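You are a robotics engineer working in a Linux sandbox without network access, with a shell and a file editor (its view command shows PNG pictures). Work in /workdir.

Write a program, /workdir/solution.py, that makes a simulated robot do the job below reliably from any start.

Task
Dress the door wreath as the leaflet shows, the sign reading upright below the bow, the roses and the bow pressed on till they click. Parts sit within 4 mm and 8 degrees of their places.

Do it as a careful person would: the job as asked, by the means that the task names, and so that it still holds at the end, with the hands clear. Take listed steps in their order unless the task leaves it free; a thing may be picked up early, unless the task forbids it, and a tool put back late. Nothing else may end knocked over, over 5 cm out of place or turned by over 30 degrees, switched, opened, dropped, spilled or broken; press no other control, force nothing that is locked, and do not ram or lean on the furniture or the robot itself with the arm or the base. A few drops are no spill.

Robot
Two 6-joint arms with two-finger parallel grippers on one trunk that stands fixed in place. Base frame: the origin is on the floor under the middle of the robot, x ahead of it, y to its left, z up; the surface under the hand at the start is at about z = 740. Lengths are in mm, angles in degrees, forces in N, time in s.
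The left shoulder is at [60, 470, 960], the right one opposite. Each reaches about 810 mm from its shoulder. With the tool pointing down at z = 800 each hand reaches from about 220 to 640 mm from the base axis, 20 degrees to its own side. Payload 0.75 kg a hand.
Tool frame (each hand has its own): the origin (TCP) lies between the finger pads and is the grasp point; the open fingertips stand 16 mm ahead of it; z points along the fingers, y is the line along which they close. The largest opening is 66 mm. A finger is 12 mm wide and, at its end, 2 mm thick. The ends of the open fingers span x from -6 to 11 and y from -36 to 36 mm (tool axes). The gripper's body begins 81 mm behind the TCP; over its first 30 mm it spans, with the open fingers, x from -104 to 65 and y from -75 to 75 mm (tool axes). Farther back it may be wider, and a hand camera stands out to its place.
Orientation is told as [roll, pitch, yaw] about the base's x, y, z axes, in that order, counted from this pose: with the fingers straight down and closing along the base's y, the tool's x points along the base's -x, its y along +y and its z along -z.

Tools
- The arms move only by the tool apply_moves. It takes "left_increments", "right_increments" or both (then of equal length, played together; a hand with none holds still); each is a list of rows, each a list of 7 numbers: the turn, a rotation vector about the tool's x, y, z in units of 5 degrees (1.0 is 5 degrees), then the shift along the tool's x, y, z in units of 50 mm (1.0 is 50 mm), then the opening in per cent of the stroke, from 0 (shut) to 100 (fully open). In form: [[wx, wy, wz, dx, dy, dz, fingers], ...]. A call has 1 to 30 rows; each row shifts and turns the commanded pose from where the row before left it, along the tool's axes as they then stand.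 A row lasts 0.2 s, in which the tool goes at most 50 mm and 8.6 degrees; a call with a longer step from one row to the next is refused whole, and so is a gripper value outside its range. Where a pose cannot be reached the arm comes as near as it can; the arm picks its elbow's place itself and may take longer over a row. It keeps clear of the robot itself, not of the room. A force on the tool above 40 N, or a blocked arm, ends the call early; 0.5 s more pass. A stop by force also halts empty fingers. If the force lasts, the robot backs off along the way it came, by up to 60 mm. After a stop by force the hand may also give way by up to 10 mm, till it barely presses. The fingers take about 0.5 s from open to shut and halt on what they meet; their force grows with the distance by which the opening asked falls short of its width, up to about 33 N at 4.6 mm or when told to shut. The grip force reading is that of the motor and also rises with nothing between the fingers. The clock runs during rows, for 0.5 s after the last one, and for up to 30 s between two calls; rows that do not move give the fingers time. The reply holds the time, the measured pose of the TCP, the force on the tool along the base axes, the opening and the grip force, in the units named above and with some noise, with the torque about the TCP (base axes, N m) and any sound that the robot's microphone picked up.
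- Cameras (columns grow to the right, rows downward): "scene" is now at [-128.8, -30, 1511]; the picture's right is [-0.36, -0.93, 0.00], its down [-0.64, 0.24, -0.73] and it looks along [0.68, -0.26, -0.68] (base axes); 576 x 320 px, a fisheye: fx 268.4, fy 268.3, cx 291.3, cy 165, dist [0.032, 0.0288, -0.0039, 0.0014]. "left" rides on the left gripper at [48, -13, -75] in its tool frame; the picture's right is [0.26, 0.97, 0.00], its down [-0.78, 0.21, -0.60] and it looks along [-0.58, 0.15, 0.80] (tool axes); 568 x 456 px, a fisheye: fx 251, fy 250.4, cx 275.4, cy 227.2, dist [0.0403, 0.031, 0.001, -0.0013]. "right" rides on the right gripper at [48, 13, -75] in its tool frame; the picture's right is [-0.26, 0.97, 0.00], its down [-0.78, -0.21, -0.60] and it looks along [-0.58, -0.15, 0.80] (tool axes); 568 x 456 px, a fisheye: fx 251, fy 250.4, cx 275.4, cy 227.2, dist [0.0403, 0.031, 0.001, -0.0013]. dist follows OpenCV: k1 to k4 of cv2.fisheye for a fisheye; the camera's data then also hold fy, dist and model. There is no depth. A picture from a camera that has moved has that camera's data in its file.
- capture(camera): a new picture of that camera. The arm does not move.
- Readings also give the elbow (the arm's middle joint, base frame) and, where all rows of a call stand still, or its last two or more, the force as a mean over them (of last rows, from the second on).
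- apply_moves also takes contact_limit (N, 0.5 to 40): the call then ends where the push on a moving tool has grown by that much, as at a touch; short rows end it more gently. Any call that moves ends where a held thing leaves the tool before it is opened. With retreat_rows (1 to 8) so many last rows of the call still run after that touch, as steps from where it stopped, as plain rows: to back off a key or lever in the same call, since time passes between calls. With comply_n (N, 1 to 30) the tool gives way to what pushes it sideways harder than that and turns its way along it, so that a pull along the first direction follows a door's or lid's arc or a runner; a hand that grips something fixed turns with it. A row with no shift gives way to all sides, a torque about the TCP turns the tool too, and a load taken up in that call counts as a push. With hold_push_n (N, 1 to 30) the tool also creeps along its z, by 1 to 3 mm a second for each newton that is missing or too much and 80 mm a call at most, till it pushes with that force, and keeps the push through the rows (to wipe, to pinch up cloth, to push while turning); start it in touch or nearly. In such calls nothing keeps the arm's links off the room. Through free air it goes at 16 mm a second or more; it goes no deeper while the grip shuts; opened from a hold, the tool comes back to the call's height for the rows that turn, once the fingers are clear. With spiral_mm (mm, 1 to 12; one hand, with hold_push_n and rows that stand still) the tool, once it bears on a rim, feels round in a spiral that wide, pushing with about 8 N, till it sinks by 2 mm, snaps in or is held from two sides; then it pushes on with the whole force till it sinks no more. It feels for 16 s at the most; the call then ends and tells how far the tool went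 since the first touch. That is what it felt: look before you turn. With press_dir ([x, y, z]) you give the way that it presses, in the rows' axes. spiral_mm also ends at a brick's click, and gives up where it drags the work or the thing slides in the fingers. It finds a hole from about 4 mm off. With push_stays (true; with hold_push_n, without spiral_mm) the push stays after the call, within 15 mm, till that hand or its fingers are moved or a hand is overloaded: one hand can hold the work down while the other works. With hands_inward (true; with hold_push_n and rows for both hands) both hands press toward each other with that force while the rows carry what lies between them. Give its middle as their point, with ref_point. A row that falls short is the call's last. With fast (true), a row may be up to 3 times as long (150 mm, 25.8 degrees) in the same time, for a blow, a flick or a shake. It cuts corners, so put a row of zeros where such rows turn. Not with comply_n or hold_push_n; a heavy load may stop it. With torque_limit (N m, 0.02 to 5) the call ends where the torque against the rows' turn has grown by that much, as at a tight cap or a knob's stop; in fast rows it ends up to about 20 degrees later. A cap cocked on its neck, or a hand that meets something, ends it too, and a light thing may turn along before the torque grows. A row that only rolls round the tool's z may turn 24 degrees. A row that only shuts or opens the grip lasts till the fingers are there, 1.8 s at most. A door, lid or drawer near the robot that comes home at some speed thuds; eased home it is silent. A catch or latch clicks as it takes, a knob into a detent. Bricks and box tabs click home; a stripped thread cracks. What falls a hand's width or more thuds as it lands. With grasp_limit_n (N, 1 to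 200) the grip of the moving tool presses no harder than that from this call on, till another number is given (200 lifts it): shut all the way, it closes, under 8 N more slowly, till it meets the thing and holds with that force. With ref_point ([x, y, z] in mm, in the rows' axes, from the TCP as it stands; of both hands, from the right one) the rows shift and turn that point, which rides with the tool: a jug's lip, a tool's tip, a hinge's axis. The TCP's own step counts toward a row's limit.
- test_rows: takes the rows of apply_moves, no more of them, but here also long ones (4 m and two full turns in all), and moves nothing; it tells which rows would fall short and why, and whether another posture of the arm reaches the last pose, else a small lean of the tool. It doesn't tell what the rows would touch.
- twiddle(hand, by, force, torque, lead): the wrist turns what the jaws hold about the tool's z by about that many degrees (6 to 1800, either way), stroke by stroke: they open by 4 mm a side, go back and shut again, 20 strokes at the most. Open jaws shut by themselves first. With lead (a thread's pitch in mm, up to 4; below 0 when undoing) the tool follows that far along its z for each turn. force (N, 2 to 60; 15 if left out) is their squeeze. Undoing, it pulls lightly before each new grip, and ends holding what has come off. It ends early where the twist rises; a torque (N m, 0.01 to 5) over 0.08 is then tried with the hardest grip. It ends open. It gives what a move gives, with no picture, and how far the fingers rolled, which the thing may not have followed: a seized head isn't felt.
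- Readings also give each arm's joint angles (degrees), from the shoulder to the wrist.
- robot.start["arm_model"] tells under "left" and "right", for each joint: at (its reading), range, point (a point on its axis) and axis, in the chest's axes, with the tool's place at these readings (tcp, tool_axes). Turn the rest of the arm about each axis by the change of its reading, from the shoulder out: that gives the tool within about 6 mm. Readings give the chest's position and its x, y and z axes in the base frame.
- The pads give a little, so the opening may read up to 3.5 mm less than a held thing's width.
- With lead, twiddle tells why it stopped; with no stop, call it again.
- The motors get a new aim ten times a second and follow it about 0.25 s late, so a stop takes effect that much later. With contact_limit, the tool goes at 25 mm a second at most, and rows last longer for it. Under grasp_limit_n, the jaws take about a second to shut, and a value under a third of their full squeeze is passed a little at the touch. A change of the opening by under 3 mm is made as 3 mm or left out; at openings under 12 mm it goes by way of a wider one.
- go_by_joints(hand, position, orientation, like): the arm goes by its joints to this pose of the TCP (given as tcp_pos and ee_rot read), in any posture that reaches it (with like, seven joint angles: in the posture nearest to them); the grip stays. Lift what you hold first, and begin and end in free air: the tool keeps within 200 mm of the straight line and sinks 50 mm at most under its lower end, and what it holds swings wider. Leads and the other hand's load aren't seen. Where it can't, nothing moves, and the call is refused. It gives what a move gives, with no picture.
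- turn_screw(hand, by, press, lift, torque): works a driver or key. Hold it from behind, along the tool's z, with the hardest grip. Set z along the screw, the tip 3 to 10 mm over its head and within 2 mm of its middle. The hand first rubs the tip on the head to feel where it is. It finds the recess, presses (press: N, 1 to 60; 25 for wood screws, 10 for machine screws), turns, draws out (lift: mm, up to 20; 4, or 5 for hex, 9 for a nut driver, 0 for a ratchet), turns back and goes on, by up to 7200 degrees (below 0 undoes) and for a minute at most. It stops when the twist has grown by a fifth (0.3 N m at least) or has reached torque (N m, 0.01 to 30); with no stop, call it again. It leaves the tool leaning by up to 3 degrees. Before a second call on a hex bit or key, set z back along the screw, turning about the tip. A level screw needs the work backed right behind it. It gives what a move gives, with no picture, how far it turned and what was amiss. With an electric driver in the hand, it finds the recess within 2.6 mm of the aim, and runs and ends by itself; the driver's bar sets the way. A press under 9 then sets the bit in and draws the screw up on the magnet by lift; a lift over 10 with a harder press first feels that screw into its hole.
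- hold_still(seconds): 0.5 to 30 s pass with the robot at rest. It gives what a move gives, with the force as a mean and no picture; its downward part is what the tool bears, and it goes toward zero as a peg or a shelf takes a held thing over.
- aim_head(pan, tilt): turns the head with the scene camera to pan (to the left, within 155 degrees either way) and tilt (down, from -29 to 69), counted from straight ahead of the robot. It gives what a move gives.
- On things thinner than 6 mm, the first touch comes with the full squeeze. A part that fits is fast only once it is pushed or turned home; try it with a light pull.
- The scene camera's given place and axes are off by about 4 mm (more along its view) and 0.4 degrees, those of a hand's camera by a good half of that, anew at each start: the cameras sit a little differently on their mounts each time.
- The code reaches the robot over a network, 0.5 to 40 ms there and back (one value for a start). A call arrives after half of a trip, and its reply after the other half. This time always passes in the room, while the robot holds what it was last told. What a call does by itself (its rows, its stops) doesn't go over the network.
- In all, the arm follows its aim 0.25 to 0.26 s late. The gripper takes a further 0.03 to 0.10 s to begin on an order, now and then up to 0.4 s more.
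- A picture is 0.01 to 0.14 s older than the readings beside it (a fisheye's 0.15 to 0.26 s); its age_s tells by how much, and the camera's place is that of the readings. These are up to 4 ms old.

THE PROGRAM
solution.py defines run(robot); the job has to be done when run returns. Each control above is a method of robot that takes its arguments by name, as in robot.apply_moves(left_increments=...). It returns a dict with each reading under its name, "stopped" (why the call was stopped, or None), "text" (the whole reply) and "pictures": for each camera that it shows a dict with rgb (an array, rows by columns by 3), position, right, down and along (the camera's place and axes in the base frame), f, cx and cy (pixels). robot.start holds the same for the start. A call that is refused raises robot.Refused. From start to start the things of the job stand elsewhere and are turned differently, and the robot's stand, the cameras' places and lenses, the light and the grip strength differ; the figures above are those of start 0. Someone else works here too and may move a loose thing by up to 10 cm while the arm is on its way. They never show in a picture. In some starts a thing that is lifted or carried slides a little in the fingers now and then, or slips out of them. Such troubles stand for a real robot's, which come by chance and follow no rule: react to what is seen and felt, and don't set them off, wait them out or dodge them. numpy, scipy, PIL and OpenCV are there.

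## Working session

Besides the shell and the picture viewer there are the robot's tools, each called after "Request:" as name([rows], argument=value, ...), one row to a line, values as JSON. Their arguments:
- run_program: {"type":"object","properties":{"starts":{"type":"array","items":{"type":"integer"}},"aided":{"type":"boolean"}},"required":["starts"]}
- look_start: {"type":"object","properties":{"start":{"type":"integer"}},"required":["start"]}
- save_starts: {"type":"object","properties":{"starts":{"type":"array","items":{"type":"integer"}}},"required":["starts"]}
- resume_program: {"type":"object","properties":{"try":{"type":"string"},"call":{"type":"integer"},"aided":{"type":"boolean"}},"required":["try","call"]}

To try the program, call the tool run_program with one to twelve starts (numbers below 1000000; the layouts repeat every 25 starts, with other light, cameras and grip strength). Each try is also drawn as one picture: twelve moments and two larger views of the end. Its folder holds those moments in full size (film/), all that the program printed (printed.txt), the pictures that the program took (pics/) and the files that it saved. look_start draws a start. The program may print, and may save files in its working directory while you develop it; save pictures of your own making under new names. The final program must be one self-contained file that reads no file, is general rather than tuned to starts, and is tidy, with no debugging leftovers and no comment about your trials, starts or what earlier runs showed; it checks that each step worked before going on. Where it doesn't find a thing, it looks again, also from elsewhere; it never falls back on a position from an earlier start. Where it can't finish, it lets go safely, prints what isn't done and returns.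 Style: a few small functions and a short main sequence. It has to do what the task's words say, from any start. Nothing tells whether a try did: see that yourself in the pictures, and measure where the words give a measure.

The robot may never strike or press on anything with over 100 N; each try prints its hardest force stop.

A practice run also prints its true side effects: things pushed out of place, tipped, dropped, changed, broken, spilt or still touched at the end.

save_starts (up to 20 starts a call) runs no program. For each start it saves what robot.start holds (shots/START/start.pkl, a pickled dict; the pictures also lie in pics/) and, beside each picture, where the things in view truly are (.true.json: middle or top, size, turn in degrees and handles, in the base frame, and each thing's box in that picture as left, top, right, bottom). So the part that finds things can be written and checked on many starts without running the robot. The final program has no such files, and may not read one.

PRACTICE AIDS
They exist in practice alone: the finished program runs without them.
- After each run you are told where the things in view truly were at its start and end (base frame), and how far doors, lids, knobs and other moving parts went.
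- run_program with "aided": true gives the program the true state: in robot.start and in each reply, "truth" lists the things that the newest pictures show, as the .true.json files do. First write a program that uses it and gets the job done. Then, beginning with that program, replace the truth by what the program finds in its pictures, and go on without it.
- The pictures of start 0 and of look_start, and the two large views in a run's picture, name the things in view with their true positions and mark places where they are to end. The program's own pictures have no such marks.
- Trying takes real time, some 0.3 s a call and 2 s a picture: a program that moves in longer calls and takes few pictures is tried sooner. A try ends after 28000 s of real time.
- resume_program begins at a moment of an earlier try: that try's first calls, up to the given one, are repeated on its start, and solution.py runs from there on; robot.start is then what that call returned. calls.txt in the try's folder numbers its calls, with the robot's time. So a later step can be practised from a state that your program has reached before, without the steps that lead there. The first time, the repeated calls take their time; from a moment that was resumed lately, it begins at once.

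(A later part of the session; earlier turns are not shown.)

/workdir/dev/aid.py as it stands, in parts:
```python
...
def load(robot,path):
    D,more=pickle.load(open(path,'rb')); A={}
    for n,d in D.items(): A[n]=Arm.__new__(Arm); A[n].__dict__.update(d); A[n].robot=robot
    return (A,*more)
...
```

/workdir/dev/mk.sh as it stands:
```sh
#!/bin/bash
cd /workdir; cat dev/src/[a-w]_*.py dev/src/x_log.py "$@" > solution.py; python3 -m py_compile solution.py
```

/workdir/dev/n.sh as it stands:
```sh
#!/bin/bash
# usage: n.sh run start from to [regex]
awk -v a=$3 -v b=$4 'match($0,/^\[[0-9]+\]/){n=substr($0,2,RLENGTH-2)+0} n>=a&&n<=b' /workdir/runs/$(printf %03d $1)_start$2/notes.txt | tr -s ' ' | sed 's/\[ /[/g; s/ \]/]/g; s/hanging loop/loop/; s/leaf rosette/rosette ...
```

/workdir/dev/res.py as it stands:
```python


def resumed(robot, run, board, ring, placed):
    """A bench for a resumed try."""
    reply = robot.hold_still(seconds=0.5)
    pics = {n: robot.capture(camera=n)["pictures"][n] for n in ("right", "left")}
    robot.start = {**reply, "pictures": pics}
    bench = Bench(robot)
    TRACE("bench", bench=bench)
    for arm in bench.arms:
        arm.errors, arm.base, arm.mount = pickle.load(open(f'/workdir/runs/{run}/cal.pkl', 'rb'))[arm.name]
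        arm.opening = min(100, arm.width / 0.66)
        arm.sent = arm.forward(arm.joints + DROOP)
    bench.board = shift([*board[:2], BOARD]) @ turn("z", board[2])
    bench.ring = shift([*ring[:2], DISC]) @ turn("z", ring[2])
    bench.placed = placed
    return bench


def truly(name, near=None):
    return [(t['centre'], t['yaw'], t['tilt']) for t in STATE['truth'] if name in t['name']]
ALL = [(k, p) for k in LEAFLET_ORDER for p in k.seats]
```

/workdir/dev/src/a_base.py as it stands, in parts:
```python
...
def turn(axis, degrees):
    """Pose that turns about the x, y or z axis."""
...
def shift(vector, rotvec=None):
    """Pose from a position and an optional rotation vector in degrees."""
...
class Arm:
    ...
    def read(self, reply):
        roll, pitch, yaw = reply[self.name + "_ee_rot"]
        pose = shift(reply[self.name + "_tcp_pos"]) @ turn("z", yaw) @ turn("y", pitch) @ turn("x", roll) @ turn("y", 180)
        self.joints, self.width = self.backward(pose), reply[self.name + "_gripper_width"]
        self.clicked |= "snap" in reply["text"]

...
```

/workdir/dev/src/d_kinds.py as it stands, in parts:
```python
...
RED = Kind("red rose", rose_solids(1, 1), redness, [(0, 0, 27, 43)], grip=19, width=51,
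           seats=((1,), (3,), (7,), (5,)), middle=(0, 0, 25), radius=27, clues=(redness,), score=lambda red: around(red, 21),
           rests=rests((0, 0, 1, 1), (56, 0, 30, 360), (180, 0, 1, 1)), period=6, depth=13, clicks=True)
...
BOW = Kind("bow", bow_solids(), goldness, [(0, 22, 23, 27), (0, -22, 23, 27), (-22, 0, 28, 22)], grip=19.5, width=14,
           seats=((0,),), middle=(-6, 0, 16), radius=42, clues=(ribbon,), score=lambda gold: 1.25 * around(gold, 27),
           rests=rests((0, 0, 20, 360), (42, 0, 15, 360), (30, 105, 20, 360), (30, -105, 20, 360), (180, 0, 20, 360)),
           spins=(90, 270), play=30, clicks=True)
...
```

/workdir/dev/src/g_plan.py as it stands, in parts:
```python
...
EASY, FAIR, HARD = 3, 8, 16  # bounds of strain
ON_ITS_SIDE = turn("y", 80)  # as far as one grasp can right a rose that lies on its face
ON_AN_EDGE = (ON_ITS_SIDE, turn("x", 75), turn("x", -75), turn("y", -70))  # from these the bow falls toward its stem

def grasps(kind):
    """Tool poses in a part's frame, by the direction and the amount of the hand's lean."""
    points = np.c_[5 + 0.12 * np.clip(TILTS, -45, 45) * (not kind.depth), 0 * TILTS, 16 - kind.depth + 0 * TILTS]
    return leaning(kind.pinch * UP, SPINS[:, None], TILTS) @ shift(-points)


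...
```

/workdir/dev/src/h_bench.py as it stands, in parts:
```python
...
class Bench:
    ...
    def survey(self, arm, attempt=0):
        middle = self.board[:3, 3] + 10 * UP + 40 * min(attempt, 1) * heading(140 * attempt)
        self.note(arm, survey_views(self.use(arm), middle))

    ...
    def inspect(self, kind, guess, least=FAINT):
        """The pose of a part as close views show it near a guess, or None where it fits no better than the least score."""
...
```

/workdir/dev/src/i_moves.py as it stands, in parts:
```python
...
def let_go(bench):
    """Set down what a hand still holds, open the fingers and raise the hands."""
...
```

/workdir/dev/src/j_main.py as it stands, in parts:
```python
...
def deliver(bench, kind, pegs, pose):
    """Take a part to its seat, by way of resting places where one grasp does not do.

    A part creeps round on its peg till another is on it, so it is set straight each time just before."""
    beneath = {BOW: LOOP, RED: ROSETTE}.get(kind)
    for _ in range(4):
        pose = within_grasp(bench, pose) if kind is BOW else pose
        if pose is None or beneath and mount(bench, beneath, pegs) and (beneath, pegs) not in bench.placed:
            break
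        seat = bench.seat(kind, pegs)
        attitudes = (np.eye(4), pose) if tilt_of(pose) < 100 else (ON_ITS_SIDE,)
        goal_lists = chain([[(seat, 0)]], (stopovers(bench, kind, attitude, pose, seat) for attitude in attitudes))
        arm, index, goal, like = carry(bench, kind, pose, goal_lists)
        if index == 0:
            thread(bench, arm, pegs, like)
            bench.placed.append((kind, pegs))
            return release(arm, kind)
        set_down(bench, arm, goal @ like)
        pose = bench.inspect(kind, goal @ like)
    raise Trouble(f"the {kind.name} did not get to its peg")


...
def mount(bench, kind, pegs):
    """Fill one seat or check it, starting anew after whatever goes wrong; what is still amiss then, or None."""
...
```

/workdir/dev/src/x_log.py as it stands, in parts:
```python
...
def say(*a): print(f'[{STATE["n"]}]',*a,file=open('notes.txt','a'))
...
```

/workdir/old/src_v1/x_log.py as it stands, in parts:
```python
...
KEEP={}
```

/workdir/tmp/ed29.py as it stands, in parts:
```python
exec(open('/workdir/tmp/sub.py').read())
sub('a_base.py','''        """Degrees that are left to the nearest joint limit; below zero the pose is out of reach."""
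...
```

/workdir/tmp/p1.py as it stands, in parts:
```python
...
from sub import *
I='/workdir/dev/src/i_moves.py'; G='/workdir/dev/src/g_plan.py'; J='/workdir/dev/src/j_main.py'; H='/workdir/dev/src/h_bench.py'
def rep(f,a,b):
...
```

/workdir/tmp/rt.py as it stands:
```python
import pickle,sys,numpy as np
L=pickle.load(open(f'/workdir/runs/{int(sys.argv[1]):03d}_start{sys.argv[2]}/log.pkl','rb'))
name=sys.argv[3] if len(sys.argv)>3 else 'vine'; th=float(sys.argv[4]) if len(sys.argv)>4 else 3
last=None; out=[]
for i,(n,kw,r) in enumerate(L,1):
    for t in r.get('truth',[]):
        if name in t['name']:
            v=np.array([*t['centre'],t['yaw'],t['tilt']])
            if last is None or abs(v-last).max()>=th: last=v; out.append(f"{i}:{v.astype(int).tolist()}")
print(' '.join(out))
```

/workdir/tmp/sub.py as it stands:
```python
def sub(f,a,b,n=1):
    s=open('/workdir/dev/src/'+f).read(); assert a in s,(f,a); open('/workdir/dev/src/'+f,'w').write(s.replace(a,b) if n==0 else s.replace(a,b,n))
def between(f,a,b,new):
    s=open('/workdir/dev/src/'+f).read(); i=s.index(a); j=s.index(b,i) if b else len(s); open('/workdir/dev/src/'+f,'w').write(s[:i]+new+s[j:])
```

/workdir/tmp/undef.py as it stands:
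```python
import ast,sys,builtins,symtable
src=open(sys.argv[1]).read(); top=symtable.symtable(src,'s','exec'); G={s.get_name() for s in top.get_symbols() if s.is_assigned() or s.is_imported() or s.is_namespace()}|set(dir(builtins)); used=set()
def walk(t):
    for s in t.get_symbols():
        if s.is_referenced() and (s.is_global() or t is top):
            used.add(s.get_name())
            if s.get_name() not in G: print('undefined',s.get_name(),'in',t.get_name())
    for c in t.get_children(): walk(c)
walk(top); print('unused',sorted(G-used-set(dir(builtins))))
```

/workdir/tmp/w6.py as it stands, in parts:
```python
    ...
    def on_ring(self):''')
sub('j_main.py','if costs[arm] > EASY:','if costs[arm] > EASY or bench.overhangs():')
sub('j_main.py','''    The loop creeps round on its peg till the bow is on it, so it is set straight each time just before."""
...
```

```bash
cd /workdir && W=170 dev/n.sh 46 12 0 400 | grep -v '] ring\|in_hand\|press'
```

```text
[3] bench
[3] reach bow (0,) right [2.4322157752014375, 2.914899383879602]
[21] note right [('bow', 741, -315, 0.98)]
[34] inspect bow 0.53 [756.5 -316.2 743.2] 1 -5 parterr [-2.5 2.8 3.2] T 0 yaw 0 #4
[34] within grasp [14.1 inf inf 8.4 8.8 10.7 inf inf inf inf 15.1]
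[34] spin -75 [3.1 3.2 3.6 3.7 3.7 3.9 4.3 5.1] 3
[57] inspect bow 0.52 [753.7 -318.5 743.3] 1 -85 parterr [-4.4 1.5 3.3] T 0 yaw 0 #7
[57] within grasp [5.3 inf inf inf inf inf inf 8.9 inf inf inf]
[68] check loop 0.47 [-0.8 -0.3 2.4] 10.1 -1.8 ringerr [-5.7 3.2] 0.2 parterr [-6.1 3.1 12.8] T 8 yaw -1 #11
[68] plan bow 1 right 8.3
[68] plan bow 73 right 8.3
[68] plan bow 145 right 8.3
[74] last look bow 0.43 [-1.7 -0.4 -0.4] parterr [-6 1.1 2.9] T 0 yaw 0 #12
[81] grab bow 12.8 [1.5 0.3 -0.1] [14.8 61.7 53.2 -20.3 19.6 22.8]
[84] goal 0 3.4
[96] hover [0.1 -0.4 14.3] [34 61 43 43 58 -76] TRUE [-1 -1.5 12.5] tilt 2 yaw 0
[97] sink 2.48
[97] seek False [0.5 0.2 2.5]
[100] >> ['heard: snap'] None
[120] check bow 0.52 [0.3 -0.1 0.2] 0.8 0.3 ringerr [-5.8 3] 0.2 parterr [-4.6 2.6 0.4] T 0 yaw 0 #21
[120] None
[120] real time 101.91412734985352 cpu 29.692058294 pictures 25
```

```bash
cd /workdir && W=150 dev/n.sh 37 2 1400 1430; cat > dev/e19.py <<'EOF'


def main(robot):
    KEEP['limit'] = 500
    bench = resumed(robot, '037_start2', (496.1, -75.4, -0.78), (422, -51, 1.0), ALL[:-1])
    say(mount(bench, BOW, (0,)))
EOF
dev/mk.sh dev/res.py dev/e19.py
```

```text
[1402] grab bow 13.0 [0.5 -0.3 -0.5] [31.8 41.6 86.1 -29.5 64.6 121.8]
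[1405] in_hand bow 0.36 [-0.3 -0.3 -0.3] [1.4 -0.1 0.9] #197
[1405] goal 0 1.1
[1407] >> [] stopped in row 17 (right hand): the held thing left the tool; the commanded pose is now the measured one
[1407] TROUBLE the right arm stopped short: stopped in row 17 (right hand): the held thing left the tool; the commanded pose is now the measured one
[1428] inspect bow 0.32 [503.2 -186.4 747.7] 1 132 parterr [-16.4 12.9 -0.3] T 179 yaw -177 #200
```

Request:
resume_program(try="037_start2", call=1428, aided=true)

```text
start 2: the program ran to its end; ended at 2387 s after 265 calls; force stops 0; side effects: none; picture: runs/047_start2/film.png
truly, at the start (base frame, mm): vine ring middle [490.0, -70.0, 772.0], turned -90.0 degrees; leaf rosette middle [632.0, 299.0, 754.0], turned 100.0 degrees; leaf rosette middle [617.0, 141.0, 754.0], turned -65.0 degrees; leaf rosette middle [502.0, 277.0, 754.0], turned -80.0 degrees; leaf rosette middle [504.0, 144.0, 754.0], turned -15.0 degrees; welcome sign middle [380.0, 195.0, 761.0], turned -90.0 degrees; hanging loop middle [612.0, -270.0, 754.0], turned -90.0 degrees; red rose head middle [365.0, -260.0, 771.0], turned -90.0 degrees; red rose head middle [450.0, -345.0, 771.0], turned -90.0 degrees; red rose head middle [322.0, -420.0, 771.0], turned -157.0 degrees; red rose head middle [566.0, -490.0, 759.0], turned 4.0 degrees; white rose head middle [534.0, -396.0, 769.0], turned 34.0 degrees; white rose head middle [463.0, -243.0, 769.0], turned -37.0 degrees; white rose head middle [393.0, -518.0, 760.0], turned -7.0 degrees; gold bow middle [724.0, -299.0, 754.0], turned 73.0 degrees; wreath board middle [495.0, -70.0, 749.0], turned -90.0 degrees
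truly, at the end (base frame, mm): vine ring middle [421.0, -48.0, 772.0], turned -90.0 degrees; leaf rosette middle [494.0, 26.0, 780.0], turned 54.0 degrees; leaf rosette middle [492.0, -122.0, 780.0], turned -92.0 degrees; leaf rosette middle [350.0, 18.0, 780.0], turned -90.0 degrees; leaf rosette middle [351.0, -124.0, 780.0], turned -88.0 degrees; welcome sign middle [422.0, -47.0, 777.0], turned -90.0 degrees; hanging loop middle [553.0, -49.0, 779.0], turned -93.0 degrees; red rose head middle [491.0, 23.0, 808.0], turned 33.0 degrees; red rose head middle [350.0, 22.0, 808.0], turned 38.0 degrees; red rose head middle [492.0, -118.0, 808.0], turned 114.0 degrees; red rose head middle [351.0, -119.0, 808.0], turned -143.0 degrees; white rose head middle [321.0, -49.0, 807.0], turned 67.0 degrees; white rose head middle [421.0, 52.0, 807.0], turned -98.0 degrees; white rose head middle [422.0, -148.0, 807.0], turned 27.0 degrees; gold bow middle [509.0, -48.0, 800.0], turned -88.0 degrees; wreath board middle [495.0, -70.0, 749.0], turned -90.0 degrees
86 the bow lies badly in the fingers
```

```bash
cd /workdir && W=170 dev/n.sh 47 2 0 500 | grep -v '] ring\|press'; python3 tmp/rt.py 47 2 bow 5
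```

```text
[3] bench
[22] note right [('bow', 505, -200, 0.82)]
[41] note left [('bow', 562, -95, 0.43)]
[56] inspect bow 0.25 [537.8 -70.2 778.1] 165 -65 parterr [18.2 129.2 30.1] T 179 yaw -14 #5
[71] inspect bow 0.52 [504.2 -186.3 775.8] 176 -65 parterr [-15.3 13 27.8] T 179 yaw -14 #8
[71] plan bow 48 right 4.5
[78] last look bow 0.36 [0.2 -0.8 0.6] #9
[83] grab bow 13.0 [1 0.3 0.6] [14.4 62.7 56.2 53.9 86.4 -125.8]
[86] in_hand bow 0.36 [0.7 0.7 -0.4] [1.6 -0.3 -0.3] #10
[86] goal 0 inf
[86] goal 0 inf
[86] goal 0 inf
[86] goal 0 inf
[86] TROUBLE the bow lies badly in the fingers
[87] put back 44 1.1 [516.8 -319.9 763]
[92] in_hand bow 0.43 [0.8 0.7 -0.5] [1.5 -0.1 -0.3] #11
[125] note right [('bow', 502, -314, 0.93)]
[144] note left []
[159] inspect bow 0.57 [516.8 -319.9 775.2] 177 130 parterr [10.2 -26.1 27.2] T 179 yaw 8 #16
[159] plan bow 48 right 2.5
[166] last look bow 0.38 [-1 1.1 1.1] #17
[170] grab bow 13.0 [0.3 -0 -0.3] [39.3 47.7 89.2 -59.3 68.6 131.1]
[173] in_hand bow 0.49 [0.8 1.1 0.6] [1.3 -0.1 0.8] #18
[173] goal 1 2.4
[179] in_hand bow 0.51 [0.9 1.1 0.6] [1.2 -0.2 0.8] #19
[203] inspect bow 0.35 [407.5 -324.8 754.1] 44 -2 parterr [-14.5 -3.6 15.1] T 48 yaw -1 #22
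[203] within grasp [1.7 12.3 11.4 16.9 17 17.2 17.9 17.7 17.5 17.8 22.6]
[218] check loop 0.43 [-1.1 -0.6 3.6] 9.4 -2.4 ringerr [1.4 -3.6] -0.6 parterr [-0.2 -5 13.3] T 9 yaw 0 #26
[218] plan bow 1 right 3.1
[224] last look bow 0.44 [-0.4 -0.5 0.2] parterr [-14.9 -4.2 15.3] T 48 yaw -1 #27
[228] grab bow 13.3 [0.7 0.1 0.1] [7 43.7 88.3 31.8 78.6 -89.8]
[231] in_hand bow 0.44 [0.9 -0.4 1] [1.7 -0.2 1.8] #28
[231] goal 0 0.8
[235] in_hand bow 0.41 [1 -0 0.5] [1.5 -0.2 1.6] #29
[238] in_hand bow 0.39 [1.1 -0.2 0.4] [2.3 -0.3 1.1] #31
[240] hover [0.2 -0.6 13.6] [37 48 61 21 50 -68] TRUE [-1 0.4 11.5] tilt 0 yaw 2
[241] sink 3.09
[241] seek False [0.8 0.1 3.1]
[244] >> ['heard: snap'] None
[265] check bow 0.47 [-0.8 0.1 1.5] 0.5 1.8 ringerr [1.6 -3.6] -0.4 parterr [0.9 -4.6 0.5] T 0 yaw -1 #36
[265] None
[265] real time 303.58833718299866 cpu 121.850978553 pictures 55
1:[512, -190, 763, -141, 179] 84:[514, -190, 793, -141, 178] 87:[513, -191, 869, -141, 178] 88:[472, -306, 869, 57, 139] 89:[510, -306, 872, 32, 175] 90:[511, -305, 813, 32, 175] 93:[513, -305, 774, 32, 176] 94:[513, -305, 765, 32, 176] 171:[513, -303, 795, 33, 178] 174:[513, -303, 871, 33, 178] 175:[443, -329, 918, -106, 76] 176:[422, -322, 911, -89, 76] 177:[421, -323, 824, -89, 78] 180:[423, -323, 788, -90, 77] 181:[423, -323, 780, -90, 77] 183:[414, -322, 774, -89, 51] 185:[425, -321, 780, -91, 78] 188:[410, -321, 773, -91, 48] 229:[409, -320, 804, -91, 46] 232:[409, -321, 882, -91, 43] 233:[504, -47, 868, -87, 0] 236:[510, -46, 819, -88, 1] 239:[508, -48, 812, -88, 0] 241:[509, -48, 802, -88, 0]
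```

```bash
cd /workdir && cat > tmp/ed.py <<'EOF'
exec(open('/workdir/tmp/sub.py').read())
between('g_plan.py','ON_ITS_SIDE =','\n\ndef grasps','''ON_ITS_SIDE = turn("y", [78, 86])  # as far as one grasp can right a rose that lies on its face
ON_AN_EDGE = (*ON_ITS_SIDE, *turn("x", [75, -75, 83, -83]), turn("y", -70))  # from these the bow falls toward its stem
''')
sub('j_main.py','else (ON_ITS_SIDE,)','else ON_ITS_SIDE')
EOF
python3 tmp/ed.py; ls runs/029_start19 | tr '\n' ' '; W=150 dev/n.sh 29 19 600 660; python3 - <<'EOF'
import pickle
L=pickle.load(open('/workdir/runs/029_start19/log.pkl','rb'))
seen={}
for n,kw,r in L[600:700]:
    for t in r.get('truth',[]): seen[t['name'],tuple(round(c/10) for c in t['centre'])]=t
for t in seen.values(): print(t['name'],t['centre'],t['tilt'])
print(pickle.load(open('/workdir/runs/029_start19/cal.pkl','rb'))['right'][0].shape)
EOF
```

```text
cal.pkl calls.txt draw film film.png log.pkl notes.txt pics printed.txt solution.py [601] last look loop 0.15 [-3.6 1.6 -0.6] parterr [-321.5 -294.5 -56.1] T 2 yaw -73 #77
[601] TROUBLE the loop is no longer where it was
[608] reach loop (0,) right [3.246553726536236, 1.17900144067397]
[626] ring 0.52 [398.6 100.8 774.6] -0.5 [0.1 0.3 -0.3] ringerr [-1.4 1.8] -0.5 #78
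[626] note right [('red', 382, -134, 0.98), ('red', 511, -233, 0.98), ('red', 310, -56, 0.95), ('red', 286, -338, 0.95), ('bow', 676, -224, 0.83), ('w
[635] inspect loop 0.26 [319.1 -277.4 740.4] 20 144 parterr [-269.4 -344.8 -6.6] T 2 yaw 143 #80
[635] plan loop 1 None inf
[635] plan loop 73 right 15.1
[635] plan loop 145 right 15.1
[642] last look loop 0.06 [0.4 -2.6 0.5] parterr [-269 -347.5 -6.1] T 2 yaw 143 #81
[642] TROUBLE the loop is no longer where it was
[649] reach loop (0,) right [3.4087649911608953, 1.3094639683767106]
vine ring [400.0, 99.0, 772.0] 0
leaf rosette [474.0, 174.0, 780.0] 0
leaf rosette [468.0, 28.0, 780.0] 0
leaf rosette [329.0, 166.0, 780.0] 0
leaf rosette [333.0, 28.0, 780.0] 0
welcome sign [401.0, 99.0, 777.0] 0
hanging loop [620.0, 68.0, 754.0] 2
red rose head [315.0, -60.0, 771.0] 0
red rose head [381.0, -139.0, 771.0] 0
red rose head [289.0, -338.0, 762.0] 0
red rose head [513.0, -232.0, 771.0] 0
white rose head [483.0, -139.0, 769.0] 0
white rose head [457.0, -42.0, 769.0] 0
white rose head [409.0, -300.0, 760.0] 0
gold bow [683.0, -232.0, 754.0] 0
folded pink t-shirt [445.0, 675.0, 771.0] 0
wreath board [445.0, 130.0, 749.0] 0
red rose head [332.0, -419.0, 770.0] 152
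red rose head [338.0, -431.0, 762.0] 180
(15,)
```

```bash
cd /workdir && cat > dev/e19.py <<'EOF'


def main(robot):
    KEEP['limit'] = 500
    bench = resumed(robot, '029_start19', (442.1, 128.9, -0.4), (398.6, 100.8, -0.5), ALL[:5])
    let_go(bench)
    for arm in bench.arms:
        bench.survey(arm)
    guess = shift([338, -431, 740])
    for _ in range(4):
        try:
            deliver(bench, RED, (5,), bench.inspect(RED, guess))
            break
        except Trouble as t:
            say('TROUBLE', t); let_go(bench)
EOF
dev/mk.sh dev/res.py dev/e19.py
```

```text
(no output)
```

Request:
resume_program(try="029_start19", call=649, aided=true)

```text
start 19: the program ran to its end; ended at 1169 s after 159 calls; force stops 0; side effects: none; picture: runs/048_start19/film.png
truly, at the start (base frame, mm): vine ring middle [422.0, 130.0, 772.0], turned -178.0 degrees; leaf rosette middle [610.0, 492.0, 754.0], turned 164.0 degrees; leaf rosette middle [589.0, 322.0, 754.0], turned -94.0 degrees; leaf rosette middle [495.0, 494.0, 754.0], turned -73.0 degrees; leaf rosette middle [454.0, 344.0, 754.0], turned -15.0 degrees; welcome sign middle [330.0, 395.0, 761.0], turned -90.0 degrees; hanging loop middle [620.0, 68.0, 754.0], turned -89.0 degrees; red rose head middle [315.0, -60.0, 771.0], turned -90.0 degrees; red rose head middle [381.0, -139.0, 771.0], turned -155.0 degrees; red rose head middle [289.0, -338.0, 762.0], turned -152.0 degrees; red rose head middle [513.0, -232.0, 771.0], turned 125.0 degrees; white rose head middle [483.0, -139.0, 769.0], turned 105.0 degrees; white rose head middle [457.0, -42.0, 769.0], turned 61.0 degrees; white rose head middle [409.0, -300.0, 760.0], turned -76.0 degrees; gold bow middle [683.0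, -232.0, 754.0], turned -70.0 degrees; wreath board middle [445.0, 130.0, 749.0], turned -90.0 degrees
truly, at the end (base frame, mm): vine ring middle [398.0, 97.0, 772.0], turned -180.0 degrees; leaf rosette middle [470.0, 171.0, 780.0], turned 54.0 degrees; leaf rosette middle [465.0, 26.0, 780.0], turned -163.0 degrees; leaf rosette middle [327.0, 163.0, 780.0], turned -94.0 degrees; leaf rosette middle [331.0, 25.0, 780.0], turned -17.0 degrees; welcome sign middle [398.0, 97.0, 777.0], turned -90.0 degrees; hanging loop middle [620.0, 68.0, 754.0], turned -89.0 degrees; red rose head middle [315.0, -60.0, 771.0], turned -90.0 degrees; red rose head middle [381.0, -139.0, 771.0], turned -155.0 degrees; red rose head middle [328.0, 26.0, 808.0], turned 48.0 degrees; red rose head middle [513.0, -232.0, 771.0], turned 125.0 degrees; white rose head middle [483.0, -139.0, 769.0], turned 105.0 degrees; white rose head middle [457.0, -42.0, 769.0], turned 61.0 degrees; white rose head middle [409.0, -300.0, 760.0], turned -76.0 degrees; gold bow middle [683.0, -232.0, 754.0], turned -70.0 degrees; wreath board middle [445.0, 130.0, 749.0], turned -90.0 degrees
```

```bash
cd /workdir && W=170 dev/n.sh 48 19 0 500 | grep -v '] ring\|press'
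```

```text
[3] bench
[27] note right [('red', 511, -233, 0.97), ('red', 385, -134, 0.96), ('red', 313, -56, 0.95), ('red', 322, -419, 0.58), ('han', 631, 67, 0.47), ('bow', 676, -227, 0.87), 
[46] note left [('han', 631, 64, 0.83), ('bow', 595, 85, 0.53)]
[61] inspect red rose 0.64 [332.2 -427.9 784.8] 172 -111 parterr [-5.8 3.1 44.8] T 180 yaw -2 #5
[71] check rosette 0.49 [-0.5 0.5 -0.7] 0.4 0.8 ringerr [-1.3 0.2] -0.8 parterr [-2.6 0.8 -0.6] T 0 yaw -1 #8
[71] plan red rose 1 None inf
[71] plan red rose 73 right 12.6
[71] plan red rose 145 right 11.8
[78] last look red rose 0.56 [0.4 -2.3 -0.2] parterr [-5.4 0.7 44.7] T 180 yaw -2 #9
[84] grab red rose 51.5 [0.7 -1 -0.5] [-10.5 35.7 115.7 26.5 63.3 20]
[87] in_hand red rose 0.59 [-0.3 0.1 -0.7] [0.4 -0.1 0.4] #10
[87] goal 121 6.7
[92] in_hand red rose 0.59 [-0.4 0.1 -0.7] [0.4 -0.1 0.4] #11
[114] inspect red rose 0.57 [369.2 -264.1 753.1] 46 135 parterr [5.2 -12.1 25.1] T 50 yaw 0 #14
[124] check rosette 0.5 [-0.4 0.4 -0.5] 0.4 0.8 ringerr [-1.5 -0] -0.8 parterr [-2.6 0.5 0.1] T 0 yaw -1 #17
[124] plan red rose 1 right 1.6
[131] last look red rose 0.48 [-1.7 0.6 -0.3] parterr [3.5 -11.4 24.9] T 50 yaw 0 #18
[137] grab red rose 51.8 [0.6 0.8 1.6] [50.8 25.9 117.3 -35.5 40.2 -30.5]
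[140] in_hand red rose 0.54 [-0.1 -0 -0] [-0.4 -0.1 0.3] #19
[140] goal 0 0.4
[144] in_hand red rose 0.55 [-0.1 0.1 0] [-0.5 -0.1 0.3] #20
[147] in_hand red rose 0.56 [-0.1 0 0] [-0.4 -0.1 0.3] #22
[150] hover [0.5 -0.3 13.6] [57 39 79 22 45 -58] TRUE [0.7 -3.3 11.5] tilt 6 yaw 0
[151] sink 6.0
[152] seek False [1.2 3.6 0.1]
[153] >> ['heard: snap'] None
[159] real time 198.2163143157959 cpu 77.253801377 pictures 32
```

```bash
cd /workdir && dev/mk.sh && python3 tmp/undef.py solution.py; rm -rf old/src_049; cp -r dev/src old/src_049
```

```text
unused []
```

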